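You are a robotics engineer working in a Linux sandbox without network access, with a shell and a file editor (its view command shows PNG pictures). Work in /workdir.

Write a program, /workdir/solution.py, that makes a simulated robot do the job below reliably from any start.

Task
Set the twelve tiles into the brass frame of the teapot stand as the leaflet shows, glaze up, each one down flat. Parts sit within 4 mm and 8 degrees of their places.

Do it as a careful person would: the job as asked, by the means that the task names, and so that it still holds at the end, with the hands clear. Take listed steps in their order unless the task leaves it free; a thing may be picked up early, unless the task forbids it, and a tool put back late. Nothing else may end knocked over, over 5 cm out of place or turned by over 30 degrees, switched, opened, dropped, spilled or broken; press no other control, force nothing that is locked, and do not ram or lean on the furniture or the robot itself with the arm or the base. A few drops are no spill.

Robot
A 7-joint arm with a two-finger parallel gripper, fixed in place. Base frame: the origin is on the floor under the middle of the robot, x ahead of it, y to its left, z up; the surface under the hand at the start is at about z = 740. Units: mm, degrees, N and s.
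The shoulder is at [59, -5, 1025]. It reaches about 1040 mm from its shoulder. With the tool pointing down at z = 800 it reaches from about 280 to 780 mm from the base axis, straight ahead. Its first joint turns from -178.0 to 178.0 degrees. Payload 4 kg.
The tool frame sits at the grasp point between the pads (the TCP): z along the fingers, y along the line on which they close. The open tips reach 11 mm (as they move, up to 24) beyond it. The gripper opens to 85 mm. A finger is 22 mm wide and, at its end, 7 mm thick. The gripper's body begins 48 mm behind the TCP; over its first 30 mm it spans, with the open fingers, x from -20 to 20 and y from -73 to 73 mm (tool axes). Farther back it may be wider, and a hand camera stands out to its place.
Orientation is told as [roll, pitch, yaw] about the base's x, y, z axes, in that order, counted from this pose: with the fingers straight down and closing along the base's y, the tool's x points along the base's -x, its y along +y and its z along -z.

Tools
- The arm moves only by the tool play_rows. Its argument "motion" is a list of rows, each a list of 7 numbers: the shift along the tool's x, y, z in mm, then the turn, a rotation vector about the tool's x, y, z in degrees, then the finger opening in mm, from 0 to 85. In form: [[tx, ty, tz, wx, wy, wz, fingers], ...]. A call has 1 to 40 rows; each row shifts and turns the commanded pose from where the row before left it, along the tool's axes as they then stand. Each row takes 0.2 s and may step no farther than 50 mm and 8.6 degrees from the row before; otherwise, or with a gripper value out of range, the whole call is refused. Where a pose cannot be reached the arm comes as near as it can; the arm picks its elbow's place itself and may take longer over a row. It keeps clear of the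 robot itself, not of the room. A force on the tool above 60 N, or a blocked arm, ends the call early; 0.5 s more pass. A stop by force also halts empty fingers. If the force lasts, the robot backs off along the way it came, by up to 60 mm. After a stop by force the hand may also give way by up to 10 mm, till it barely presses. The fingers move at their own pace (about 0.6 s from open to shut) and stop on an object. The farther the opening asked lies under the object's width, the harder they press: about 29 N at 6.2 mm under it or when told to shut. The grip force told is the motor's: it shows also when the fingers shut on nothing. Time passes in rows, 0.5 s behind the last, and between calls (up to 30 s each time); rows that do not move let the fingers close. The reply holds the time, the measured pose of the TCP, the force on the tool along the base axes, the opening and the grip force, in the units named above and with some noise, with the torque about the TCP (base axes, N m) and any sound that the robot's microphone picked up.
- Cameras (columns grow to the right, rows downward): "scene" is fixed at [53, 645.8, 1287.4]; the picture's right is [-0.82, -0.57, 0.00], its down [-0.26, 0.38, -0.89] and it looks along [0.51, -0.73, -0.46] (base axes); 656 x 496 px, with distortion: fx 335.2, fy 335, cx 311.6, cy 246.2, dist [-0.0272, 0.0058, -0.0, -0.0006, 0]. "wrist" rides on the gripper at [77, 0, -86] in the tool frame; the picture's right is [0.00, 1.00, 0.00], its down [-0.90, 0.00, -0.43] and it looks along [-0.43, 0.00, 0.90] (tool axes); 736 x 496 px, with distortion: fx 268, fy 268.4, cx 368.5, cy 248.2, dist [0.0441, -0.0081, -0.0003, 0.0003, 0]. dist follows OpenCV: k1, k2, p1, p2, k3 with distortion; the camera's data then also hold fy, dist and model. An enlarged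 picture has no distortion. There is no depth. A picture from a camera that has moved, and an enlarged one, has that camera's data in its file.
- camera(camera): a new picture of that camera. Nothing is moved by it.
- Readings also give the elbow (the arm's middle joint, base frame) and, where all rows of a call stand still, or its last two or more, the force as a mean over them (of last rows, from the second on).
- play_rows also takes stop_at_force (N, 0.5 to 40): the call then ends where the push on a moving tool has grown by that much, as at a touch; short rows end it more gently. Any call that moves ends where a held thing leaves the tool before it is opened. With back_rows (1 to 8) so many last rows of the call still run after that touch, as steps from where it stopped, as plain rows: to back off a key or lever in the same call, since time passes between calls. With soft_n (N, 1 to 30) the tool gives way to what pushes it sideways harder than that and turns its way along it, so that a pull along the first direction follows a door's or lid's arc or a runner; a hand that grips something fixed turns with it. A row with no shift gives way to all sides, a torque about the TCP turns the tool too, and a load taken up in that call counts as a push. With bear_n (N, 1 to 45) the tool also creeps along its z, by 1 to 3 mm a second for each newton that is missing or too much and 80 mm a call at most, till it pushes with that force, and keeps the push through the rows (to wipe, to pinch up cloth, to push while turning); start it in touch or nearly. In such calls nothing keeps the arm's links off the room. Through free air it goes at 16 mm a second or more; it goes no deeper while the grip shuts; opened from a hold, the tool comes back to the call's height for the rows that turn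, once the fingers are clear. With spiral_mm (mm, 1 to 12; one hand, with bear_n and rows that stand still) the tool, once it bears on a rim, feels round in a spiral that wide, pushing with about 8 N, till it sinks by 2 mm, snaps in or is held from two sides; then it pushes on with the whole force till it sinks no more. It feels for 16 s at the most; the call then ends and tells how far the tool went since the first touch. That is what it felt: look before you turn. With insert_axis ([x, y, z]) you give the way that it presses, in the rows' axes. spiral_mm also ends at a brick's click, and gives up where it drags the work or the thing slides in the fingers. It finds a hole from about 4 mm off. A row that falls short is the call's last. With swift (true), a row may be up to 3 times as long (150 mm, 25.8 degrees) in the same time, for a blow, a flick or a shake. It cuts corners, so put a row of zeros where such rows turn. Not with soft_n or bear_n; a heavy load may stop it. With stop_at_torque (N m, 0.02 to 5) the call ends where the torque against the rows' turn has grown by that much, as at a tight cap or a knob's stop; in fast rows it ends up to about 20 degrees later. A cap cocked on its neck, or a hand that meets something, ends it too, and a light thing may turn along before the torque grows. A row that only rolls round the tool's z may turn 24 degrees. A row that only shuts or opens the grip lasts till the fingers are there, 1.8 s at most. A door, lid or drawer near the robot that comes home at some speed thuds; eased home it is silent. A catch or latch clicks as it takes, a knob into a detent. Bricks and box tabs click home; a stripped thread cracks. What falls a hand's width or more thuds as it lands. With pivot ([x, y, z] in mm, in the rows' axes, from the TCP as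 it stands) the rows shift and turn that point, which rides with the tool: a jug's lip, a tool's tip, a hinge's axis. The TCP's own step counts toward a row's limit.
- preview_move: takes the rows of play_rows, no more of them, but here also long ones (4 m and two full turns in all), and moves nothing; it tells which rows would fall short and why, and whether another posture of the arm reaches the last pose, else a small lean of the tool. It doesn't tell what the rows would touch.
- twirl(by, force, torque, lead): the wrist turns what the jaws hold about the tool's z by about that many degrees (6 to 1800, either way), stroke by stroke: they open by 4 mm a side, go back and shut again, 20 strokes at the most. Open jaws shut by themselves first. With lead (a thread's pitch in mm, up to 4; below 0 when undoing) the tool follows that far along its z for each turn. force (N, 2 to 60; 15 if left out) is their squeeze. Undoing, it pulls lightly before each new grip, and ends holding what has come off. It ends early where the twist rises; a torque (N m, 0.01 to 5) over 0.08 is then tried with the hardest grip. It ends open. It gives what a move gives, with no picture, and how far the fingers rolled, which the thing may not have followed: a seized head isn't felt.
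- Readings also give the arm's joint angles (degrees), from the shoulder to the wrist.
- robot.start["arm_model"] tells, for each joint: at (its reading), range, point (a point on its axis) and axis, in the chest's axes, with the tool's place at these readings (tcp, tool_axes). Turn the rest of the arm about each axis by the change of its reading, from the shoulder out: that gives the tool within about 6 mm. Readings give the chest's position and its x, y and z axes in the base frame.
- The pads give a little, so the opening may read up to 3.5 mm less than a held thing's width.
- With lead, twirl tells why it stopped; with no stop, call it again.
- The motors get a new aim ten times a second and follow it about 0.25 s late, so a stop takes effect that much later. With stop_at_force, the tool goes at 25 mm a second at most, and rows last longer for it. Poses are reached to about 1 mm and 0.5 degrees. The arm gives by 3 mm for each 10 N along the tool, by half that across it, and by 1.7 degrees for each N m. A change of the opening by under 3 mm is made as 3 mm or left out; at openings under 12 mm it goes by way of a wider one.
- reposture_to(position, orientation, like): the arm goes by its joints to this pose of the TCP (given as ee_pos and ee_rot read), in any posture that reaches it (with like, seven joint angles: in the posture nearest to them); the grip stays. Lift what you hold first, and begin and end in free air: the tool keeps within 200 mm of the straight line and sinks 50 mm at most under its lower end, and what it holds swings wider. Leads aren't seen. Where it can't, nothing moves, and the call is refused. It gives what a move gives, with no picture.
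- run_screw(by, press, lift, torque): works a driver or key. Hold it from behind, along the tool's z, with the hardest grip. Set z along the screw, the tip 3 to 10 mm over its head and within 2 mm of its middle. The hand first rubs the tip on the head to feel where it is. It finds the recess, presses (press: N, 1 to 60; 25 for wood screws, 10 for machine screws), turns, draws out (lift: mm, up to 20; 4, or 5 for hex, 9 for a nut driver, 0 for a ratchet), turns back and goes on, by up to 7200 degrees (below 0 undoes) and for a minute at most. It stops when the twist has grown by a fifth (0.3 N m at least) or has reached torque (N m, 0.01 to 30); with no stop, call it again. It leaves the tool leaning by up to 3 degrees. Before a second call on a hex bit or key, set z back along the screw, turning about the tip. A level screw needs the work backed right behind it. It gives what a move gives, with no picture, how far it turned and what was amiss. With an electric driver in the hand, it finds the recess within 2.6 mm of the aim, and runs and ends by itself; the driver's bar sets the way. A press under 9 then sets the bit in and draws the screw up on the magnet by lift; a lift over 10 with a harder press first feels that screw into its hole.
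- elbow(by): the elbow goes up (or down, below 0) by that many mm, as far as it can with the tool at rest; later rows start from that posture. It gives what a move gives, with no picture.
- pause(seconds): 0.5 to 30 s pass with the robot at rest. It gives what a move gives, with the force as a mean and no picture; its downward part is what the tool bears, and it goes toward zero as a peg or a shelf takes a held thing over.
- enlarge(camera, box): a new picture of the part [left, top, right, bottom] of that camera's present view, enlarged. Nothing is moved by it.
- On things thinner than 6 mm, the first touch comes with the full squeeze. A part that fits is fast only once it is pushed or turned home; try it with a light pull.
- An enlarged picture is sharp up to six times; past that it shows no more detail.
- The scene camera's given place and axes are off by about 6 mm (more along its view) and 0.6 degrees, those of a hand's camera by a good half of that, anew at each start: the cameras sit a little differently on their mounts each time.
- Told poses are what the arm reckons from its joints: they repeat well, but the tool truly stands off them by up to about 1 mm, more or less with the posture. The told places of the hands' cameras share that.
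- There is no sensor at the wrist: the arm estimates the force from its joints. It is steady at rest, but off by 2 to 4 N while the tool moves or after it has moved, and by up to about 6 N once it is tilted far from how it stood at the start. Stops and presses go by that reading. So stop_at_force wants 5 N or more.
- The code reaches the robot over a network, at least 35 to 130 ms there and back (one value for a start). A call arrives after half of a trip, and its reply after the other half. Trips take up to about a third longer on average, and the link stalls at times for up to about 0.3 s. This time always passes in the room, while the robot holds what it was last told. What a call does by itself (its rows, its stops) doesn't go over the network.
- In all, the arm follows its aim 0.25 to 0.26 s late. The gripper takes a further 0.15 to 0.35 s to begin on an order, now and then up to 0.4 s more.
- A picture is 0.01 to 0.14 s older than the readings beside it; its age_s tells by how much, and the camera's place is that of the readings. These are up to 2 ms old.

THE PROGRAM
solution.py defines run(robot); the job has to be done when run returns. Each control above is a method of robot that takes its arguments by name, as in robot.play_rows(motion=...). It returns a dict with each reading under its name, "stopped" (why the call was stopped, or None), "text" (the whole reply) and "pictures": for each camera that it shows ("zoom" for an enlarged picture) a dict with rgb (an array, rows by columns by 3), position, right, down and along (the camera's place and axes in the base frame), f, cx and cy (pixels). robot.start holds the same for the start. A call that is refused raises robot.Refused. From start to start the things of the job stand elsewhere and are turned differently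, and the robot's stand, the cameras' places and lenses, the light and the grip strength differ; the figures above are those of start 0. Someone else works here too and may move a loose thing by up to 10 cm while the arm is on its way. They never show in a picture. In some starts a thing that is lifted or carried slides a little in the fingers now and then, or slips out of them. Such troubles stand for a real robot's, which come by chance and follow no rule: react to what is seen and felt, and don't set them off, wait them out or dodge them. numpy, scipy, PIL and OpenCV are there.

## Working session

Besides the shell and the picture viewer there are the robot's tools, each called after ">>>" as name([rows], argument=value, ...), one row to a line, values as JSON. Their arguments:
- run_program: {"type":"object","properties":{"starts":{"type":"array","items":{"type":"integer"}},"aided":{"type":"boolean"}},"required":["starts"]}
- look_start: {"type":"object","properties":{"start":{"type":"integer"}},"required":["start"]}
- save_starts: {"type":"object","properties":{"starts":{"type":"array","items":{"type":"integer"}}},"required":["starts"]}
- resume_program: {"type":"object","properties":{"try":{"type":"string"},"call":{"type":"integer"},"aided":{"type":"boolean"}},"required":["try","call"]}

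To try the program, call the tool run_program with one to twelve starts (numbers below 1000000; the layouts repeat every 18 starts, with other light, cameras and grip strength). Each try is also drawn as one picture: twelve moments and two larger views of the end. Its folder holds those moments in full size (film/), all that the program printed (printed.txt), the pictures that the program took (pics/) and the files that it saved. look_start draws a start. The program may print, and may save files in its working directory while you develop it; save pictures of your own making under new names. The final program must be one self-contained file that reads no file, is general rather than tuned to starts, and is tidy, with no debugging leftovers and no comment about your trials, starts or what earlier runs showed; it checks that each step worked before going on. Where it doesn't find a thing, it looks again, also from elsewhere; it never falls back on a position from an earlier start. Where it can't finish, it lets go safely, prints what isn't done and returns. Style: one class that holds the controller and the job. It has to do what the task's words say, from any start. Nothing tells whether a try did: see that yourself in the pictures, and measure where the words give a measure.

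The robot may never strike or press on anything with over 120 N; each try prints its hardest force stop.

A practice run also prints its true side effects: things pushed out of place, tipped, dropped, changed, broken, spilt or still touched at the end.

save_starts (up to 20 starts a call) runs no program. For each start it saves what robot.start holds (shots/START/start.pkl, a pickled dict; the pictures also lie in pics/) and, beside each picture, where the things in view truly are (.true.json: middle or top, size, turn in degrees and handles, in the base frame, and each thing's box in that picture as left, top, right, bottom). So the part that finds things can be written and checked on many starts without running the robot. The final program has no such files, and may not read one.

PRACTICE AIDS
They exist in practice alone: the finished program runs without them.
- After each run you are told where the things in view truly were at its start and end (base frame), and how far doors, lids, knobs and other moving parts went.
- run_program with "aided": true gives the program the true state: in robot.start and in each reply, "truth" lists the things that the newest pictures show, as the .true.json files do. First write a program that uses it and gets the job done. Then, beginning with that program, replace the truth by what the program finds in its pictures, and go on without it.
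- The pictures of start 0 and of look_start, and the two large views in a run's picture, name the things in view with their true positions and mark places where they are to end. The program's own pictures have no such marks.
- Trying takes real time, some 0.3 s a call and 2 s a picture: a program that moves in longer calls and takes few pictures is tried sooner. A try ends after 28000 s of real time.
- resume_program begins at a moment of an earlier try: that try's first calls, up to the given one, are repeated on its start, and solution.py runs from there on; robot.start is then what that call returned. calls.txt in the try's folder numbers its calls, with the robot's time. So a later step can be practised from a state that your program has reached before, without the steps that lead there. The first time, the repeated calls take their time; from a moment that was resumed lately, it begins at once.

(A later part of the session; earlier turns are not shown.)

```bash
cd /workdir && cat src/f_job.py
```

```text
class TileSetter:
    """The controller and the job. A step that goes wrong raises RuntimeError."""

    def __init__(self, robot):
        self.robot, self.reading = robot, robot.start
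        joints = robot.start["arm_model"]["point"]
        self.shoulder = np.array(robot.start["chest position"]) + [*joints[0][:2], joints[1][2]]
        self.aimed, self.opening = self.tool, OPEN          # what the arm and the fingers were last told
        self.mount_error = np.eye(4)
        self.table = 740.0
        self.frame = self.leaflet = None
        self.trays, self.tiles = [], []
        self.held = self.hold = self.taken_from = None      # a tile, its pose in the tool and before

    # ---- the room

    def things(self, without=None):
        known = [self.frame, self.leaflet, *self.trays, *self.tiles]
        return [thing for thing in known if thing is not None and thing is not without and thing is not self.held]

    def resting_pose(self, place):
        """The pose of a tile that lies flat there on the frame's floor, a tray or the table."""
        level = self.table + TILE
        for thing, half, top in [(self.frame, (66, 66), 0), *((t, (112, 122), TILE - TRAY_DEPTH) for t in self.trays)]:
            if (abs((inv(thing.pose) @ place)[:2, 3]) < half).all():
                level = thing.pose[2, 3] + top
        return pose(*place[:2, 3], level, yaw_of(place))

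    def put_frame(self, place):
        """Notes where the frame stands; the tiles that are set go with it."""
        for tile in self.tiles:
            if tile.slot:
                tile.pose = place @ inv(self.frame.pose) @ tile.pose
        self.frame.pose = place

    # ---- reach and room to move

    @property
    def tool(self):
        roll, pitch, yaw = self.reading["ee_rot"]
        return pose(*self.reading["ee_pos"], yaw, pitch, roll) @ pose(pitch=180)

    def bearing(self, point):
        return np.degrees(np.arctan2(point[1] - self.shoulder[1], point[0] - self.shoulder[0]))

    def posture(self, tool):
        """A tool pose as the wrist's x and y, the TCP's z, roll, pitch and the twist off the arm."""
        wrist = tool[:3, 3] - HAND * tool[:3, 2]
        roll, pitch, head = Rotation.from_matrix((tool @ DOWN)[:3, :3]).as_euler("xyz", degrees=True)
        return np.array([*wrist[:2], tool[2, 3], roll, pitch, wrap(head - self.bearing(wrist))])

    def tool_at(self, posture):
        x, y, z, roll, pitch, twist = posture
        tool = pose(x, y, z, twist + self.bearing((x, y)), pitch, roll) @ DOWN
        tool[:2, 3] += HAND * tool[:2, 2]
        return tool

    def reaches(self, tool, spare=0.0):
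        stretch = norm(tool[:3, 3] - HAND * tool[:3, 2] - self.shoulder)
        lean = tilt_of(tool @ DOWN)
        return 260 < stretch < REACH + spare and abs(self.posture(tool)[5]) <= 190 + spare - 1.5 * lean

    def arm_gap(self, tool, swing=15):
        """The room round the hand's body and the arm, whose elbow swings out further as the wrist twists."""
        line = tool[:3, 3] - HAND * tool[:3, 2] - self.shoulder
        length = norm(line)
        ahead = (UPPER_ARM ** 2 - FOREARM ** 2 + length ** 2) / (2 * length)
        up = np.cross(np.cross(line, [0, 0, 1]), line)
        swing = np.radians(swing + 0.25 * abs(self.posture(tool)[5]))
        elbow = ahead * line / length + np.sqrt(max(UPPER_ARM ** 2 - ahead ** 2, 0)) * np.cos(swing) * up / norm(up)
        links = self.shoulder + np.r_[np.linspace(0.4 * elbow, elbow, 9), np.linspace(elbow, line, 9)]
        points = np.r_[apply(tool, HAND_SPHERES[:, :3]), links]
        radii = np.r_[HAND_SPHERES[:, 3], np.full(len(links), 58)]
        return min(gap(points, radii, [self.leaflet] if self.leaflet else []),
                   (points[:, 2] - radii).min() - self.table - FRAME)

    def finger_gap(self, tool, opening, without=None):
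        points = apply(tool, finger_points(opening))
        return min(gap(points, 0, self.things(without)), points[:, 2].min() - self.table)

    def can_stand(self, tool, rise=0.0):
        """Whether the arm has reach and room at a pose and that far above it."""
        return self.reaches(tool) and self.reaches(raised(tool, rise), 8) and self.arm_gap(tool) > 0

    # ---- moving

    def path(self, start, target, step):
        """Tool poses, a row apart, that never twist the wrist past its stop."""
        here, there = self.posture(start), self.posture(target)
        last_joint = self.reading["joint angles"][6]
        here[5] = last_joint + wrap(here[5] - last_joint)
        if abs(here[5] + wrap(there[5] - here[5])) < 190:
            there[5] = here[5] + wrap(there[5] - here[5])
        rough = [self.tool_at(posture) for posture in np.linspace(here, there, 9)]
        steps = np.array([step_of(inv(a) @ b) for a, b in zip(rough, rough[1:])])
        count = 8 * max(norm(steps[:, :3], axis=1).max() / step, norm(steps[:, 3:], axis=1).max() / 8)
        return [self.tool_at(posture) for posture in np.linspace(here, there, int(count) + 2)[1:]]

    def play(self, rows, **options):
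        """Plays rows; returns whether all of them ran."""
        for first in range(0, len(rows), 40):
            motion = [[*map(float, row), float(self.opening)] for row in rows[first:first + 40]]
            self.reading = self.robot.play_rows(motion=motion, **options)
            if self.held and self.reading["grip_width"] < 3:
                self.held = None
                raise RuntimeError("the tile slipped out of the fingers")
            if self.reading["stopped"]:
                return False
        return True

    def follow(self, poses, **options):
        """Moves through poses; returns whether the tool got to the last.

        Rows count from the commanded pose, which the readings show only within the arm's play.
        """
        rows = [step_of(inv(a) @ b) for a, b in zip([self.aimed, *poses], poses)]
        try:
            return self.play(rows + [np.zeros(6)], **options)
        finally:
            drift = step_of(inv(poses[-1]) @ self.tool)
            trusted = not self.reading["stopped"] and norm(drift) < 3
            self.aimed = poses[-1] @ pose_of(0.4 * drift) if trusted else self.tool

    def move(self, target, step=20.0):
        if not self.follow(self.path(self.aimed, target, step)):
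            raise RuntimeError(f"a move was stopped: {self.reading['stopped']}")

    def feel(self, target, force=7):
        """Moves gently; returns whether the tool got there without touching anything."""
        return self.follow(self.path(self.aimed, target, 3.0), stop_at_force=force)

    def settle(self, target):
        """While the tool stands off a pose nearby, comes at it afresh from a little higher."""
        for _ in range(4):
            if apart(self.tool, target) < 0.35 and norm(step_of(inv(target) @ self.tool)[3:]) < 0.5:
                return
            self.follow([raised(self.aimed, 1), raised(target, 2), target], stop_at_force=7)

    def set_fingers(self, opening):
        self.opening = min(opening, OPEN)
        self.play(np.zeros((3, 6)))

    def travel(self, target):
        """Goes to a pose in free air; where room is short for the elbow, raises that on the way."""
        if self.arm_gap(target, 55) < 20 and self.reaches(raised(target, 50), 15):
            self.cross(raised(target, 50))
            self.reading = self.robot.elbow(by=200)
        self.cross(target)

    def cross(self, target):
        """Goes to a pose, by way of a higher one where something stands in the way."""
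        start, step = self.aimed, 28.0 if self.held else 45.0
        load = apply(self.hold, self.held.shape.corners - [0, 0, TILE]) if self.held else np.zeros((0, 3))
        points = np.r_[finger_points(self.reading["grip_width"])[::5], load]
        for rise in (0, 15, 40, 100, 200):
            stops = [start, raised(start, rise), raised(target, rise), target] if rise else [start, target]
            legs = [self.path(a, b, step) for a, b in zip(stops, stops[1:])]
            crossing = legs[len(legs) // 2][:-1]
            if all(self.reaches(tool, 15) and self.arm_gap(tool) > -8
                   and gap(apply(tool, points), 0, self.things()) > 3 for tool in crossing):
                break
        else:
            raise RuntimeError("there is no free way")
        if not self.follow(sum(legs, [])):
            raise RuntimeError(f"a move was stopped: {self.reading['stopped']}")
        if norm(self.tool[:3, 3] - target[:3, 3]) > 12:
            raise RuntimeError("the arm fell short of its aim")

    def viewpoint(self, x, y, height):
        return tool_pose(x, y, self.table + height, 0, 25.5)

    def go_to_lookout(self):
        """Rises above all that may stand on the table and takes a posture with the elbow up."""
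        if self.leaflet:
            self.travel(self.viewpoint(520, 90, 320))
        lookout = self.viewpoint(400, 90, 380)
        self.move(raised(self.aimed, max(lookout[2, 3] - self.aimed[2, 3], 0)), 40)
        angles = Rotation.from_matrix((lookout @ pose(pitch=180))[:3, :3]).as_euler("xyz", degrees=True)
        self.reading = self.robot.reposture_to(position=lookout[:3, 3].tolist(), orientation=angles.tolist(),
                                               like=[15, -10, 0, 110, 0, 50, -15])
        self.aimed = self.tool
        self.set_fingers(OPEN)

    def go_and_face(self, point, distance, twist=0.0, lean=25.0):
        """Aims the camera at a point, with the twist and lean nearest to those asked that are free."""
        for more_twist, more_lean in itertools.product((0, -0.3 * twist, 45, -45), (0, 12, -12, 24, -24)):
            tool = tool_pose(0, 0, 0, self.bearing(point) + twist + more_twist, lean + more_lean)
            tool[:3, 3] = point - apply(tool @ CAMERA, np.array([[0, 0, distance]]))[0]
            if self.can_stand(tool):
                return self.travel(tool)
        raise RuntimeError("there is no place to look from")

    # ---- looking

    def look(self, centre=None, half=None):
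        """An enlarged picture of a level rectangle, or of all that the hand camera sees."""
        size = np.array([736, 496])
        low, high = np.zeros(2), size
        if centre is not None:
            lens = Record(camera=self.tool @ CAMERA @ self.mount_error, f=268.0, centre=368 + 248j)
            pixels = project(lens, centre + np.array(list(itertools.product((-1, 1), repeat=3))) * [*half, 8])
            pixels = np.c_[pixels.real, pixels.imag]
            low = np.clip(pixels.min(0), 0, size - 40)
            high = np.clip(pixels.max(0), low + 40, size)
        reply = self.robot.enlarge(camera="wrist", box=[int(v) for v in (*low, *high)])
        return make_view(reply["pictures"]["zoom"], self.mount_error, self.reading["grip_width"])

    def look_at(self, thing, margin=6.0):
        half = 75 if thing is self.frame else thing.shape.radius
        return self.look(thing.pose[:3, 3], (half + margin, half + margin))

    def see_frame(self, doubt=(1.5, 1.0, 0.15, 0.7)):
        """Measures the frame anew from where the camera is; returns the view of it."""
        seen = new_thing("frame", self.frame.pose)
        view = self.look_at(self.frame)
        if fit(seen, view, doubt, self.tiles) < 0.6:
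            raise RuntimeError("the frame is not where it was")
        self.put_frame(pose(*seen.pose[:3, 3], yaw_of(seen.pose)))
        return view

    def find_furniture(self):
        """Finds the frame, the leaflet and the trays, from one viewpoint after the other."""
        frame, leaflet, trays = None, None, []
        area = (620, 90), (380, 620)
        self.go_to_lookout()
        for viewpoint in (None, (520, 90, 320), (480, -200, 350), (480, 350, 350)):
            if viewpoint:
                self.travel(self.viewpoint(*viewpoint))
            view = self.look()
            for _, place in [] if frame else candidates(view, "frame", *area, self.table + FRAME - 5, 0.35)[:4]:
                seen = new_thing("frame", raised(place, 5))
                if fit(seen, view, (3, 3, 0.4, 2)) > max(0.72, frame.score if frame else 0):
                    frame = seen
            for _, place in candidates(view, "tray", *area, self.table + TRAY, 0.5)[:4]:
                tray = new_thing("tray", place)
                if fit(tray, view, (3, 2, 0.3, 1.5)) > 0.8:
                    tray.pose = pose(*tray.pose[:2, 3], self.table + TRAY, yaw_of(tray.pose))
                    fit(tray, view, (2, 0.05, 0.02, 0.5))
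                    trays.append(tray)
            trays.sort(key=lambda tray: -tray.score)
            trays = trays[:1] + [tray for tray in trays if apart(tray.pose, trays[0].pose) > 200][:1]
            leaflet = leaflet or frame and find_leaflet(view, frame)
            if leaflet and len(trays) == 2 and trays[1].score > 0.87:
                break
        if not leaflet:
            raise RuntimeError(f"the {'leaflet' if frame else 'frame'} was not found")
        upright = yaw_of((self.frame or leaflet).pose)
        yaw = upright + wrap(4 * (yaw_of(frame.pose) - upright)) / 4
        self.frame, self.leaflet, self.trays = self.frame or frame, leaflet, trays
        self.put_frame(pose(*frame.pose[:2, 3], self.table + FRAME, yaw))

    def calibrate(self):
        """Feels how high the frame is, and learns from views of it how the camera truly sits."""
        self.mount_error = np.eye(4)
        cameras, sightings = [], []

        def sight(twist, lean, aside):
            self.go_and_face(self.frame.pose[:3, 3] + [0, aside, 0], 215, twist, lean)
            view, seen = self.look_at(self.frame, 15), new_thing("frame", self.frame.pose)
            if fit(seen, view, (5, 4, 0.7, 1.5), self.tiles) < 0.75:
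                raise RuntimeError("the frame is not where it was")
            cameras.append(view.camera)
            sightings.append(seen.pose)

        sight(0, 20, -60)
        sight(0, 20, 60)
        centre = sightings[-1][:3, 3]
        above = tool_pose(*centre + [0, 0, finger_reach(SHUT) + 40], self.bearing(centre))
        self.travel(above)
        self.set_fingers(SHUT)
        self.move(raised(above, -25))
        if self.feel(raised(above, -55)):
            raise RuntimeError("the frame was not felt")
        height = self.tool[2, 3] - finger_reach(SHUT)
        self.opening = OPEN
        self.move(above)
        for twist in (110, -110, 0):
            sight(twist, 0, 0)
        mount_error, place, disagreement = solve_mount(cameras, sightings, height)
        if disagreement > 2.0 or norm(mount_error[:3, 3]) > 15:
            raise RuntimeError("the views of the frame disagree")
        self.mount_error, self.table = mount_error, height - FRAME
        self.put_frame(place)

    def missing(self, kind):
        return 4 - sum(tile.kind == kind for tile in self.tiles)

    def spot_tiles(self, centre, half):
        """Adds the tiles that a picture of a level rectangle shows."""
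        view = self.look(np.r_[centre, self.table + 18], half)
        for kind, least in (("star", 0.35), ("edge", 0.5), ("corner", 0.42)):
            colours = {slot.colour for slot in SLOTS if slot.kind == kind}
            found = []
            for _, place in candidates(view, kind, centre, half, self.table + 18, least)[:40 * self.missing(kind)]:
                tile = new_thing(kind, place)
                if len(found) < 10 and glaze_colour(tile, view, [self.leaflet]) in colours:
                    fit(tile, view, (2, 3, 0.5, 4), [self.leaflet])
                    tile.colour = glaze_colour(tile, view, [self.leaflet])
                    found.append(tile)
            for tile in sorted(found, key=lambda tile: -tile.score):
                twins = [other for other in self.tiles if other.kind == kind
                         and (apart(other.pose, tile.pose) < 16 or kind == "star" and other.colour == tile.colour)]
                if (tile.score > 0.83 and tile.colour in colours and self.missing(kind) and not twins
                        and share_seen(tile, view, [self.leaflet]) > 0.85):
                    level = self.resting_pose(tile.pose)
                    tile.pose = level
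                    fit(tile, view, (1.5, 0.05, 0.05, 1), [self.leaflet])
                    self.tiles.append(tile)

    def find_tiles(self):
        """Seeks the tiles that are not yet set, strip by strip, and then from other viewpoints."""
        self.tiles = [tile for tile in self.tiles if tile.slot]
        for x, y in ((520, 90), (520, -260), (520, 440), (620, 265), (620, -85), (500, 540), (500, -450)):
            if len(self.tiles) < len(SLOTS):
                self.travel(self.viewpoint(x, y, 320))
            for ahead in (140, 320, -40):
                if len(self.tiles) < len(SLOTS):
                    self.spot_tiles((x + ahead, y), (135, 215))

    # ---- planning

    def grips(self, tile, leans):
        """The ways in which the tile can be taken as it lies, with what each costs."""
        for grip, flipped, lean, depth in itertools.product(GRIPS[tile.kind], (0, 1), leans, DEPTHS[tile.kind]):
            on_tile = grip_pose(grip, flipped, lean, depth)
            tool = tile.pose @ on_tile
            if self.can_stand(tool, 40):
                for play in (12, 6):
                    if self.finger_gap(tool, grip.width + play, tile) > 1.2:
                        blind = grip.shoulder and not flipped
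                        cost = grip.cost + abs(lean) + 40 * blind - 2 * depth - play + abs(self.posture(tool)[5]) / 15
                        yield Record(on_tile=on_tile, width=grip.width, opening=grip.width + play, cost=cost)
                        break

    def release_height(self, tool, width, tile):
        """How far over its place a tile has to be let go, for the fingers to stay clear."""
        points = apply(tool, np.r_[finger_points(width), finger_points(width + RELEASE)])
        return rise_to_clear(points, 0.5, [self.frame, *(other for other in self.tiles if other is not tile)])

    def pocket(self, slot):
        """The roomiest pose for a star in its slot, its narrowest joint, and the tile that crowds it most."""
        seat = self.frame.pose @ slot.seat
        border = [tile for tile in self.tiles if tile.slot and tile.kind != "star" and apart(tile.pose, seat) < 50]
        steps = np.array([[x, y, 0, 0, 0, turn] for x, y, turn in
                          itertools.product(np.linspace(-1.6, 1.6, 17), np.linspace(-1.6, 1.6, 17), (-1, 0, 1))])
        widths = joints(seat @ pose_of(steps), [self.frame, *border]).min(0)
        best = np.argmax(widths - 0.1 * norm(steps, axis=1))
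        crowder = border[np.argmin(joints(seat, border))] if border else None
        return Record(seat=slot.seat @ pose_of(steps[best]), joint=widths[best], crowder=crowder)

    def plan_setting(self, tile, slots):
        """The best grip and slot for setting a tile straight from where it lies; or None."""
        best = None
        for grip in sorted(self.grips(tile, (0, 5, -5, 10, -10, 15, -15, 20)), key=lambda grip: grip.cost):
            for slot in (slot for slot in slots if slot.colour == tile.colour):
                for seat in seats(slot):
                    tool = self.frame.pose @ seat @ grip.on_tile
                    cost = grip.cost + abs(self.posture(tool)[5]) / 10
                    if (best is None or cost < best.cost) and self.can_stand(tool, 45):
                        drop = self.release_height(tool, grip.width, tile)
                        cost += 3 * drop
                        if drop < 10 and (best is None or cost < best.cost):
                            best = Record(grip=grip, slot=slot, seat=seat, cost=cost)
        return best

    def free_places(self, tile):
        """Level places in the trays with room round them for the tile, the roomiest first."""
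        places = []
        for tray, x, y in itertools.product(self.trays, range(-75, 76, 15), range(-90, 91, 15)):
            place = tray.pose @ pose(x, y, TILE - TRAY_DEPTH)
            room = gap(raised(place, -TILE)[None, :3, 3], 0, [t for t in self.tiles if t is not tile])
            room = min(room, 109 - abs(x), 119 - abs(y)) - tile.shape.radius
            if room > 4 and norm(place[:2, 3] - self.shoulder[:2]) < 690:
                places.append((min(room, 25) - apart(place, tile.pose) / 50, place))
        return [place for _, place in sorted(places, key=lambda entry: -entry[0])]

    def plan_parking(self, tile, grip, slots):
        """A place to put a tile down with this grip, from where it can be set; or None."""
        for place, yaw in itertools.product(self.free_places(tile)[:25], range(0, 360, 20)):
            parked = place @ pose(yaw=yaw)
            tool = parked @ grip.on_tile
            if (abs(self.posture(tool)[5]) < 100 and self.can_stand(tool, 40)
                    and self.finger_gap(tool, grip.width + RELEASE, tile) > 2):
                before, tile.pose = tile.pose, parked
                plan = self.plan_setting(tile, slots)
                tile.pose = before
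                if plan and plan.cost < 30:
                    return parked
        return None

    # ---- handling

    def take(self, tile, grip):
        """Looks closely at a tile, grips it and lifts it."""
        planned = tile.pose
        self.opening = min(grip.opening, OPEN)
        self.travel(raised(planned @ grip.on_tile, 36))
        refit(tile, self.look_at(tile, 12), 2.5, self.things(tile), 0.8)
        if tile.score < 0.75:
            raise RuntimeError(f"the {tile.colour} {tile.kind} is not where it was")
        target = tile.pose @ grip.on_tile
        self.move(raised(target, 16))
        if not self.feel(target):
            raise RuntimeError("the fingers touched something beside the tile")
        self.set_fingers(SHUT)
        if not -4.5 < self.reading["grip_width"] - grip.width < 2.5:
            raise RuntimeError("the fingers did not close on the tile")
        self.held, self.hold, self.taken_from, tile.slot = tile, inv(self.tool) @ tile.pose, self.tool, None
        self.move(raised(self.aimed, self.table + FRAME + HOVER - tile.pose[2, 3]), 10)

    def see_held(self, resting=False):
        """Measures how the tile sits in the fingers; a resting one lies flat on the frame's floor."""
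        tile = self.held
        tile.pose = self.resting_pose(self.tool @ self.hold) if resting else self.tool @ self.hold
        refit(tile, self.look_at(tile, 10), 1.5, trust=0.85 if resting else 1)
        if tile.score < 0.75:
            raise RuntimeError("the tile is not seen in the fingers")
        self.hold = inv(self.tool) @ tile.pose

    def aim(self, seat, height):
        """The tool pose that brings the held tile that high over its seat."""
        return raised(self.frame.pose @ seat, height) @ inv(self.hold)

    def release(self):
        """Opens the fingers a little and rises off the tile."""
        tile, self.held = self.held, None
        tile.pose = self.tool @ self.hold
        self.set_fingers(self.reading["grip_width"] + RELEASE)
        self.move(raised(self.aimed, 12), 5)
        self.opening = OPEN
        self.move(raised(self.aimed, 28))

    def over_seat(self, seat):
        """How high the held tile is over its seat, and how far it is off it otherwise."""
        self.held.pose = self.tool @ self.hold
        height = self.held.pose[2, 3] - self.frame.pose[2, 3]
        return height, misfit(self.held, raised(self.frame.pose @ seat, height))

    def lower(self, seat, width):
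        """Lines the held tile up and lowers it as far as the fingers have room.

        Returns how far that is over the frame's floor, or None if the tile did not get there.
        """
        self.see_frame()
        self.see_held()
        drop = self.release_height(self.aim(seat, 0), width, self.held)
        if drop > 12 or not self.can_stand(self.aim(seat, drop)):
            raise RuntimeError("the tile can't be set as it sits in the fingers")
        if self.over_seat(seat)[1] > 4:
            return None
        self.feel(self.aim(seat, TILE + 2))
        self.settle(self.aim(seat, TILE + 2))
        self.feel(self.aim(seat, drop if drop else -2))
        return drop if self.over_seat(seat)[0] < drop + 2 else None

    def insert(self, seat, width):
        """Brings the held tile into its seat and lets go of it."""
        self.travel(self.aim(seat, HOVER))
        for _ in range(5):
            drop = self.lower(seat, width)
            if drop is not None:
                self.see_held(resting=not drop and bool(self.reading["stopped"]))
                height, off = self.over_seat(seat)
                if height < drop + 3 and off < 2.5:
                    if self.held.kind != "star":
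                        self.settle(self.aim(seat, height))
                    return self.release()
            self.move(raised(self.aimed, max(HOVER - self.over_seat(seat)[0], 0)), 10)
            self.move(self.aim(seat, HOVER))
        raise RuntimeError("the tile does not go into its seat")

    def park(self, place):
        """Puts the held tile down flat at a free place."""
        tile = self.held
        self.travel(pose(*place[:2, 3], self.table + FRAME + HOVER, yaw_of(place)) @ inv(self.hold))
        self.see_held()
        self.move(raised(place, 8) @ inv(self.hold))
        self.feel(raised(place, -2.5) @ inv(self.hold))
        self.release()
        tile.pose = self.resting_pose(tile.pose)

    def inspect(self):
        """Measures the frame and all tiles in it from above, and notes which of them fill a slot."""
        self.go_and_face(self.frame.pose[:3, 3], 165)
        view = self.see_frame()
        inside = [tile for tile in self.tiles if apart(tile.pose, self.frame.pose) < 75]
        for tile in inside:
            tile.pose = self.resting_pose(tile.pose)
        for tile in inside:
            flat = refit(tile, view, 1.5, self.things(tile), 0.75 if tile.slot else 0.92)
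            tile.slot = next((slot for slot in SLOTS if flat and fills(tile, slot, self.frame)), None)
        if any(tile.score < 0.7 for tile in inside):
            self.tiles = [tile for tile in self.tiles if tile.score >= 0.7]
            raise RuntimeError("a tile is not seen in the frame")
        empty = [slot for slot in STEPS[-1] if self.is_empty(slot)]
        for pocket in map(self.pocket, empty):
            if pocket.crowder and pocket.joint < (1.0 if len(empty) == 4 else 0.6):
                pocket.crowder.slot = None

    # ---- the job

    def is_empty(self, slot):
        return not any(tile.slot is slot for tile in self.tiles)

    def open_slots(self):
        """The empty slots of the first step that is not finished."""
        for step in STEPS:
            slots = [slot for slot in step if self.is_empty(slot)]
            if slots:
                return slots
        return []

    def set_next_tile(self):
        slots = self.open_slots()
        loose = [tile for tile in self.tiles if not tile.slot and any(s.colour == tile.colour for s in slots)]
        loose.sort(key=lambda tile: apart(tile.pose, self.frame.pose) > 90 and norm(tile.pose[:2, 3] - self.shoulder[:2]))
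        for tile in loose:
            plan = self.plan_setting(tile, slots)
            if plan and plan.cost < 45:
                seat = plan.seat
                if tile.kind == "star":
                    seat = self.pocket(plan.slot).seat @ inv(plan.slot.seat) @ seat
                self.take(tile, plan.grip)
                self.insert(seat, plan.grip.width)
                return self.inspect()
        for tile in loose:
            for grip in sorted(self.grips(tile, range(-15, 56, 5)), key=lambda grip: grip.cost)[:6]:
                place = self.plan_parking(tile, grip, slots)
                if place is not None:
                    self.take(tile, grip)
                    return self.park(place)
        raise RuntimeError(f"no {slots[0].kind} tile can be taken")

    def let_go(self):
        """Puts a held tile back where it lay, and lifts the hand clear."""
        if self.held:
            self.move(raised(self.tool, max(0, self.table + FRAME + HOVER - (self.tool @ self.hold)[2, 3])), 10)
            self.travel(raised(self.taken_from, 30))
            self.feel(raised(self.taken_from, -1))
            self.release()
        if self.opening == SHUT:
            self.set_fingers(self.reading["grip_width"] + RELEASE)
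        self.move(raised(self.tool, max(0, self.table + 110 - self.tool[2, 3])))
        self.opening = OPEN

    def run(self):
        calibrated = surveyed = False
        troubles = 0
        for _ in range(30):
            try:
                if not surveyed:
                    if troubles:
                        self.let_go()
                    self.find_furniture()
                    if not calibrated:
                        self.calibrate()
                        calibrated = True
                        self.find_furniture()
                    self.find_tiles()
                    if any(apart(tile.pose, self.frame.pose) < 75 for tile in self.tiles):
                        self.inspect()
                    surveyed = True
                if not self.open_slots():
                    break
                self.set_next_tile()
                troubles = 0
            except RuntimeError as trouble:
                print(f"Looking again: {trouble}.")
                surveyed, troubles = False, troubles + 1
                if troubles > 2:
                    break
        self.let_go()
        print(f"{sum(bool(tile.slot) for tile in self.tiles)} tiles are set.")


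def run(robot):
    TileSetter(robot).run()
```

```bash
cd /workdir && cat src/a_geometry.py src/e_arm.py src/z_dev.py
```

```text
"""Sets the twelve tiles into the brass frame of the teapot stand.

All things are modelled as prisms and found by fitting their edges to enlarged
pictures of the hand camera. Poses are 4 x 4 matrices; units are mm and degrees.
"""
import itertools
from types import SimpleNamespace as Record

import cv2
import numpy as np
from numpy.linalg import inv, norm
from scipy import fft, ndimage, optimize
from scipy.spatial.transform import Rotation


# ---------------------------------------------------------------- geometry

def pose(x=0.0, y=0.0, z=0.0, yaw=0.0, pitch=0.0, roll=0.0):
    matrix = np.eye(4)
    matrix[:3, :3] = Rotation.from_euler("xyz", [roll, pitch, yaw], degrees=True).as_matrix()
    matrix[:3, 3] = x, y, z
    return matrix


def pose_of(step):
    """The pose of a shift and a rotation vector; also takes a stack of them."""
    step = np.array(step, float)
    matrix = np.tile(np.eye(4), step.shape[:-1] + (1, 1))
    matrix[..., :3, :3] = Rotation.from_rotvec(step[..., 3:], degrees=True).as_matrix()
    matrix[..., :3, 3] = step[..., :3]
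    return matrix


def step_of(matrix):
    return np.r_[matrix[:3, 3], Rotation.from_matrix(matrix[:3, :3]).as_rotvec(degrees=True)]


def apply(matrix, points):
    return points @ np.swapaxes(matrix[..., :3, :3], -1, -2) + matrix[..., None, :3, 3]


def wrap(angle):
    return (angle + 180) % 360 - 180


def yaw_of(matrix):
    return np.degrees(np.arctan2(matrix[1, 0], matrix[0, 0]))


def tilt_of(matrix):
    return np.degrees(np.arccos(np.clip(matrix[2, 2], -1, 1)))


def apart(a, b):
    """The distance between two poses as seen from above."""
    return norm(a[:2, 3] - b[:2, 3])


def repeat(points, times):
    """The plane points, repeated round the origin."""
    return np.vstack([np.array(points, float) @ pose(yaw=360 * k / times)[:2, :2].T
                      for k in range(times)])


def box(left, right, near, far):
    return np.array([[left, near], [right, near], [right, far], [left, far]], float)


def prism(outline, low, high, place=np.eye(4)):
    return Record(outline=np.array(outline, float), low=low, high=high, place=place)


def outline_distance(outline, points):
    """How far points lie outside an outline, as seen from above (below 0: inside)."""
    side = np.roll(outline, -1, 0) - outline
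    dx, dy = points[..., :1] - outline[:, 0], points[..., 1:2] - outline[:, 1]
    along = np.clip((dx * side[:, 0] + dy * side[:, 1]) / (side ** 2).sum(1), 0, 1)
    distance = np.hypot(dx - along * side[:, 0], dy - along * side[:, 1]).min(-1)
    crossed = ((dy < 0) != (dy < side[:, 1])) & ((dx * side[:, 1] < dy * side[:, 0]) == (side[:, 1] > 0))
    return np.where(crossed.sum(-1) % 2 == 1, -distance, distance)


def prism_distance(solid, points):
    """How far points, given in the prism's axes, lie outside it (below 0: inside)."""
    flat = outline_distance(solid.outline, points)
    height = np.maximum(solid.low - points[..., 2], points[..., 2] - solid.high)
    return np.where(np.minimum(flat, height) > 0, np.hypot(flat, height), np.maximum(flat, height))


def hidden(points, eye, things):
    """Which of the points the things hide from the eye."""
    result = np.zeros(len(points), bool)
    points = points + 0.5 * (eye - points) / norm(eye - points, axis=1, keepdims=True)
    for thing in things:
        for solid in thing.shape.solids:
            inward = inv(thing.pose @ solid.place)
            start = apply(inward, points)
            ray = apply(inward, eye[None]) - start + 1e-9
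            low, high = np.r_[solid.outline.min(0), solid.low], np.r_[solid.outline.max(0), solid.high]
            ends = np.sort([(low - start) / ray, (high - start) / ray], axis=0)
            first, last = np.maximum(ends[0].max(1), 0), np.minimum(ends[1].min(1), 1)
            test = np.flatnonzero((last > first) & ~result)
            steps = np.linspace(first[test], last[test], 12)[1:-1, :, None]
            result[test] = (prism_distance(solid, start[test] + steps * ray[test]) < 0).any(0)
    return result


# ------------------------------------------------------------------ shapes

def lines(segments, spacing, weight=1.0, inset=0.0):
    """Samples of straight edges, in rows of point, direction, outward normal and weight."""
    rows = []
    for start, end in np.array(segments, float):
        length = norm(end - start)
        direction = (end - start) / length
        outward = np.cross(direction, [0, 0, 1]) * bool(inset)
        count = max(1, round(length / spacing))
        for share in (np.arange(count) + 1) / (count + 1):
            rows.append(np.r_[start + share * (end - start) - inset * outward, direction, outward, weight])
    return np.array(rows)


def ring(outline, z, spacing, weight=1.0, inset=0.0):
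    points = np.c_[outline, np.full(len(outline), z)]
    return lines(list(zip(points, np.roll(points, -1, 0))), spacing, weight, inset)


def shape(solids, edges=(), turn=360, grain=1.0):
    """turn: the angle after which it looks the same; grain: the resolution to seek it at."""
    edges = np.vstack(edges) if len(edges) else np.zeros((0, 10))
    radius = max(norm(apply(s.place, np.c_[s.outline, np.full(len(s.outline), z)])[:, :2], axis=1).max()
                 for s in solids for z in (s.low, s.high))
    return Record(solids=solids, edges=edges, turn=turn, grain=grain, radius=radius)


def tile_shape(outline, bevel, plain, turn=360, decor=()):
    """A tile, with its origin on the glazed top; plain: points of that top that bear no decor."""
    sides = lines([[[*point, -1], [*point, -GLAZE + 1]] for point in outline], 4, 0.3)
    edges = [ring(outline, 0, 2, inset=bevel), ring(outline, -GLAZE, 3, 0.3), sides, *decor]
    tile = shape([prism(outline, -TILE, 0)], edges, turn)
    tile.plain, tile.corners = (np.pad(points, ((0, 0), (0, 1))) for points in (plain, outline))
    return tile


def frame_shape():
    """The frame, with its origin on the cross, level with the tops of seated tiles."""
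    cross = repeat([[21.62, -8.38], [30, 0], [21.62, 8.38], [8.38, 8.38]], 4)
    solids = [prism(box(-75, 63, -75, -63), -TILE, -RIM, pose(yaw=yaw)) for yaw in (0, 90, 180, 270)]
    solids += [prism(box(-75, 75, -75, 75), -FRAME, -TILE), prism(cross, -TILE, 0)]
    edges = [ring(cross, 0, 3, inset=0.4), ring(repeat([[74.7, 74.7]], 4), -RIM, 5),
             ring(repeat([[64, 64]], 4), -RIM, 5)]
    return shape(solids, edges, turn=90, grain=2.0)


def tray_shape():
    """A tray, with its origin on a level with its rim."""
    solids = [prism(box(-115, 115, -125, 125), -TRAY, -TRAY_DEPTH)]
    for yaw in (0, 180):
        solids += [prism(side, -TRAY_DEPTH, 0, pose(yaw=yaw))
                   for side in (box(109, 115, -125, 125), box(-115, 115, 119, 125))]
    return shape(solids, [ring(box(-115, 115, -125, 125), 0, 10, inset=1.7)], turn=180, grain=3.0)


def leaflet_shape():
    """The leaflet on its easel, with its origin on the table; x is the reader's right."""
    board = pose(y=-96.5, roll=60)
    print_lines = [[[-210, 0], [210, 0]], [[-210, 305], [210, 305]], [[-210, 135], [210, 135]]]
    print_lines += [[[u, 0], [u, top]] for u, top in ((-210, 305), (210, 305), (-69, 260), (69, 260))]
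    segments = apply(board, np.pad(np.array(print_lines, float), ((0, 0), (0, 0), (0, 1))))
    easel = prism([[-96, 0], [97, 0], [60, 265]], -210, 210, pose(yaw=90, roll=90))
    return shape([easel], [lines(segments, 15)], grain=4.0)


def hand_shape(opening):
    """What of the gripper hides things from the camera, in the tool's axes."""
    half, tip = opening / 2, finger_reach(opening)
    finger = [[half - 0.5, tip + 0.5], [half + 8, tip + 0.5], [half + 19, tip - 14],
              [half + 21, tip - 38], [half - 0.5, tip - 38]]
    link = [[half - 1, tip - 36], [half + 36, tip - 36], [80, -90], [0, -90]]
    solids = [prism(outline, -width, width, pose(yaw=yaw, roll=90))
              for outline, width in ((finger, 11.5), (link, 20)) for yaw in (90, -90)]
    return shape([*solids, prism(box(-22, 22, -45, 45), -110, -45)])


def finger_reach(opening):
    """How far the finger tips stand beyond the TCP."""
    return 24 - 57.15 + np.sqrt(57.15 ** 2 - ((opening - 12) / 2) ** 2)


TILE, GLAZE = 15.0, 10.5            # a tile's height, and how far the glaze runs down its sides
FRAME, RIM = 24.0, 6.5              # the frame's height, and how far its rim lies under the cross
TRAY, TRAY_DEPTH = 11.0, 7.0

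CORNER = np.array([[0, 0], [28.6, 0], [20.92, 7.68], [7.68, 7.68], [7.68, 20.92], [0, 28.6]]) - 14.3
EDGE = np.array([[-29.3, 0], [29.3, 0], [21.62, 7.68], [8.38, 7.68], [8.38, 20.92], [0, 29.3],
                 [-8.38, 20.92], [-8.38, 7.68], [-21.62, 7.68]]) - [0, 14.65]
STAR = repeat([[30, 0], [21.21, 8.79]], 8)
PETALS = repeat([[5.4, 0], [8.5, -2.5], [13.8, 0], [8.5, 2.5],
                 [16.4, 0], [20, -2.1], [25.1, 0], [20, 2.1]], 8).reshape(-1, 4, 2)
SHAPES = {
    "corner": tile_shape(CORNER, 0.26, [[-10, -10], [-3, -10], [4, -10], [-10, -3], [-10, 4]]),
    "edge": tile_shape(EDGE, 0.17, [[-18, -11], [-9, -11], [9, -11], [18, -11], [0, -3], [0, 6]]),
    "star": tile_shape(STAR, -0.08, repeat([[16.6, 6.9]], 8), 45, [ring(p, 0, 5, 0.3, -0.5) for p in PETALS]),
    "frame": frame_shape(),
    "tray": tray_shape(),
    "leaflet": leaflet_shape(),
}

# The leaflet's steps in their order. Its reader looks along the frame's y axis. The border tiles
# go a little towards the rim, which leaves more room for the stars.
STEPS = [
    [Record(kind="corner", colour="black", seat=pose(yaw=yaw) @ pose(-47.6, -47.6)) for yaw in (0, 90, 180, 270)],
    [Record(kind="edge", colour="teal", seat=pose(yaw=yaw) @ pose(0, -47.25)) for yaw in (0, 90, 180, 270)],
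    [Record(kind="star", colour=colour, seat=pose(31.3 * x, 31.3 * y))
     for colour, x, y in (("red", -1, 1), ("yellow", 1, 1), ("white", 1, -1), ("blue", -1, -1))],
]
SLOTS = [slot for step in STEPS for slot in step]
HEIGHT_ERROR = {"corner": 3.2, "edge": 2.2, "star": 1.5}        # how well one picture tells a height
HUES = {"red": -10, "yellow": -80, "blue": 110, "teal": 187}


def new_thing(kind, place):
    return Record(kind=kind, shape=SHAPES[kind], pose=place, colour=None, slot=None, score=0.0)


def seats(slot):
    """All poses in the frame in which a tile fills the slot."""
    return [slot.seat @ pose(yaw=yaw) for yaw in range(0, 360, SHAPES[slot.kind].turn)]


def fills(tile, slot, frame):
    """Whether a tile lies well within the 4 mm and 8 degrees that its slot allows."""
    off = inv(frame.pose @ slot.seat) @ tile.pose
    turn = tile.shape.turn
    return tile.colour == slot.colour and norm(off[:2, 3]) < 3.2 and abs((yaw_of(off) + turn / 2) % turn - turn / 2) < 6


def misfit(tile, target):
    """How far the worst corner of a tile lies from where it would lie at the target pose."""
    corners = tile.shape.corners
    return norm(apply(tile.pose, corners) - apply(target, corners), axis=1).max()


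# ------------------------------------------------------------ arm and hand

UPPER_ARM, FOREARM, HAND = 420.8, 314.3, 309.5
REACH = 712.0                       # from the shoulder to the wrist, with the elbow still bent
DOWN = pose(roll=180)
CAMERA = pose(77, 0, -86, pitch=-25.55) @ pose(yaw=90)
OPEN, SHUT = 85.0, 0.0
RELEASE = 7.0                       # how much the fingers open to let a tile go
HOVER = TILE + 8                    # how high over its seat a tile is carried
HAND_SPHERES = np.array([[0, -45, -48, 28], [0, 45, -48, 28], [0, 0, -90, 45], [0, 0, -140, 55],
                         [77, -35, -98, 32], [77, 0, -98, 32], [77, 35, -98, 32],
                         [0, 0, -195, 60], [0, 0, -250, 60], [0, 0, -HAND, 65]])

# A grip: where on the tile's top, which way the pads lie, and how wide the tile is there. With a
# shoulder the pads begin at that point, clear of the tile's other limb; else they are centred on it.
GRIPS = {
    "corner": [Record(at=pose(yaw=45), width=40.4, shoulder=False, cost=0),
               Record(at=pose(-4.6, -10.46, yaw=0), width=7.68, shoulder=True, cost=30),
               Record(at=pose(-10.46, -4.6, yaw=90), width=7.68, shoulder=True, cost=30)],
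    "edge": [Record(at=pose(0, -5.0, yaw=90), width=16.76, shoulder=True, cost=0),
             Record(at=pose(10.0, -10.81, yaw=0), width=7.68, shoulder=True, cost=25),
             Record(at=pose(-10.0, -10.81, yaw=180), width=7.68, shoulder=True, cost=25)],
    "star": [Record(at=pose(yaw=22.5 + yaw), width=55.0, shoulder=False, cost=0) for yaw in (0, 45, 90, 135)],
}
DEPTHS = {"corner": (5.5, 8.5), "edge": (5.5, 10.5), "star": (6.0,)}


def tool_pose(x, y, z, head, lean=0.0):
    """head: the bearing of the camera's side; lean: how far the fingers tip towards that side."""
    return pose(x, y, z, head, -lean) @ DOWN


def raised(place, by):
    return pose(z=by) @ place


def grip_pose(grip, flipped, lean, depth):
    """The tool's pose on a tile, with the pads' ends that deep under its top where they hold it."""
    tips = tool_pose(0, 0, -depth, 0, lean)
    if grip.shoulder:
        slant = np.radians(abs(lean))
        rear = -11 * np.cos(slant) - depth * np.tan(slant)
        front = min(11 * np.cos(slant), depth / max(np.tan(slant), 1e-6) - 11 * np.cos(slant))
        low, high = (rear, front) if lean >= 0 else (-front, -rear)
        tips = pose(-high if flipped else -low, 0, 11 * np.sin(slant)) @ tips
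    return grip.at @ pose(yaw=180 * flipped) @ tips @ pose(z=-finger_reach(grip.width))


def finger_points(opening):
    """Points on the ends of both fingers, in the tool's axes."""
    grid = itertools.product(np.linspace(-11, 11, 7), ((0, 0), (3.5, 0), (7, 0), (0, 8), (8, 8), (18, 15)), (-1, 1))
    return np.array([[x, side * (opening / 2 + out), finger_reach(opening) - up] for x, (out, up), side in grid])


def solids_near(points, distance, things):
    """The solids of the things near some points, each with the points in its own axes."""
    for thing in things:
        if norm(points[:, :2] - thing.pose[:2, 3], axis=1).min() < thing.shape.radius + distance:
            for solid in thing.shape.solids:
                yield solid, apply(inv(thing.pose @ solid.place), points)


def gap(points, radii, things):
    """The least room between some spheres and the things."""
    return min(((prism_distance(solid, local) - radii).min()
                for solid, local in solids_near(points, np.max(radii) + 30, things)), default=np.inf)


def rise_to_clear(points, margin, things):
    """How far the points have to rise to keep a margin from level things."""
    return max((np.max(solid.high + margin - local[outline_distance(solid.outline, local) < margin, 2], initial=0)
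                for solid, local in solids_near(points, margin, things)), default=0)



# ======== development logging only ========
import time as _time, pickle as _pickle, traceback as _tb, sys as _sys
np.set_printoptions(suppress=True, linewidth=200, precision=2)
_log = open("log.txt", "w"); _S = Record(n=0, me=None, t0=_time.time(), view=0)
def log(*a):
    print(f"[{_S.n} {_S.me.reading['time'] if _S.me else 0:.0f}s]", *[' '.join(str(x).split()) for x in a], file=_log, flush=True)
def _p(T): return f"({T[0,3]:.2f} {T[1,3]:.2f} {T[2,3]:.2f} y{yaw_of(T):.1f} t{tilt_of(T):.1f})"
class _Robot:
    def __init__(s, r): s._r = r; s.start = r.start; s.Refused = r.Refused
    def __getattr__(s, name):
        f = getattr(s._r, name)
        def call(**kw):
            _S.n += 1; t = _time.time()
            r = f(**kw)
            if "ee_pos" in r:
                log(name, len(kw.get("motion", [])), "F" if "stop_at_force" in kw else "", r["ee_pos"], r["ee_rot"], "w", r["grip_width"], "f", r["force"], "q", np.round(r["joint angles"]).astype(int), "el", round(r["elbow"][2]), r["stopped"] or "", [k + ':' + str(r[k]) for k in r if 'sound' in k or 'heard' in k] or "", f"{_time.time()-t:.1f}")
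            elif "truth" in r: _S.truth = r["truth"]
            return r
        return call
_fit0, _view0 = fit, make_view
def make_view(picture, mount_error, opening):
    v = _view0(picture, mount_error, opening); v.n = _S.n
    me = _S.me
    _pickle.dump(dict(pic={k: x for k, x in picture.items() if k != 'rgb'}, mount=mount_error, opening=opening, table=me.table, held=me.held and me.held.kind, hold=me.hold, tool=me.tool,
                      things=[(t.kind, t.colour, t.pose, bool(t.slot)) for t in me.things()]), open(f"v{_S.n:03d}.pkl", "wb"))
    return v
def fit(thing, view, doubt, others=()):
    before = thing.pose; s = _fit0(thing, view, doubt, others)
    who = _sys._getframe(1).f_code.co_name
    if who == "refit": who = _sys._getframe(2).f_code.co_name + ("L" if doubt[1] < .1 else "F")
    if who not in ("evidence", "spot_tiles"):
        rel = ""
        if _S.me.frame is not None and thing.kind in GRIPS and apart(thing.pose, _S.me.frame.pose) < 90:
            T = min((_S.me.frame.pose @ q for sl in SLOTS if sl.kind == thing.kind for q in seats(sl)), key=lambda T: misfit(thing, T))
            rel = f"SEAT {step_of(inv(T) @ thing.pose)}"
        log("   fit", who, thing.kind, f"{s:.2f}", _p(thing.pose), "d", step_of(inv(before) @ thing.pose), rel)
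    if who not in ("evidence",):
        _pickle.dump((_S.n, who, thing.kind, before, doubt, thing.pose, s), _S.fits); _S.fits.flush()
    return s
_S.fits = open("fits.pkl", "wb")
def _wrap(name, after):
    f = getattr(TileSetter, name)
    def g(self, *a, **k):
        t = _time.time()
        try: r = f(self, *a, **k)
        except RuntimeError as e:
            log("TROUBLE in", name, e); raise
        after(self, a, r, _time.time() - t); return r
    setattr(TileSetter, name, g)
_wrap("find_furniture", lambda s, a, r, t: log("FURNITURE", [(x.kind, _p(x.pose)) for x in [s.frame, s.leaflet, *s.trays]]))
_wrap("calibrate", lambda s, a, r, t: log("CAL", step_of(s.mount_error), s.table, _p(s.frame.pose)))
_wrap("find_tiles", lambda s, a, r, t: log("TILES", len(s.tiles), [(x.colour, _p(x.pose), round(float(x.score), 2)) for x in s.tiles if not x.slot]))
_wrap("take", lambda s, a, r, t: log("TOOK", a[0].colour, _p(a[0].pose), "grip", a[1].width, f"cost {a[1].cost:.0f} lean {tilt_of(a[1].on_tile @ DOWN):.0f}", "hold", s.hold[:3, 3]))
_wrap("park", lambda s, a, r, t: log("PARKED", _p(a[0])))
_wrap("insert", lambda s, a, r, t: None)
def _off(s, t):
    q = min((q for sl in SLOTS if sl.kind == t.kind for q in seats(sl)), key=lambda q: misfit(t, s.frame.pose @ q)); L = inv(s.frame.pose) @ t.pose
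    return f"{t.kind[0]}{'' if t.slot else '!'}{L[0,3]-q[0,3]:+.1f}{L[1,3]-q[1,3]:+.1f}/{t.score:.2f}"
_wrap("inspect", lambda s, a, r, t: log("CHECK", sum(bool(x.slot) for x in s.tiles), *[_off(s, x) for x in s.tiles if apart(x.pose, s.frame.pose) < 75], "J", *[f"{s.pocket(sl).joint:.1f}" for sl in STEPS[-1] if s.is_empty(sl)]))
_follow = TileSetter.follow
def follow(self, poses, **o):
    r = _follow(self, poses, **o)
    log("      drift", step_of(inv(poses[-1]) @ self.tool))
    return r
TileSetter.follow = follow
def run(robot):
    _S.me = None
    me = TileSetter(_Robot(robot)); _S.me = me
    try: me.run()
    except Exception:
        log(_tb.format_exc()); print(_tb.format_exc()[-700:])
    print(f"calls {_S.n} robot {me.reading['time']:.0f}s real {_time.time()-_S.t0:.0f}s")
```

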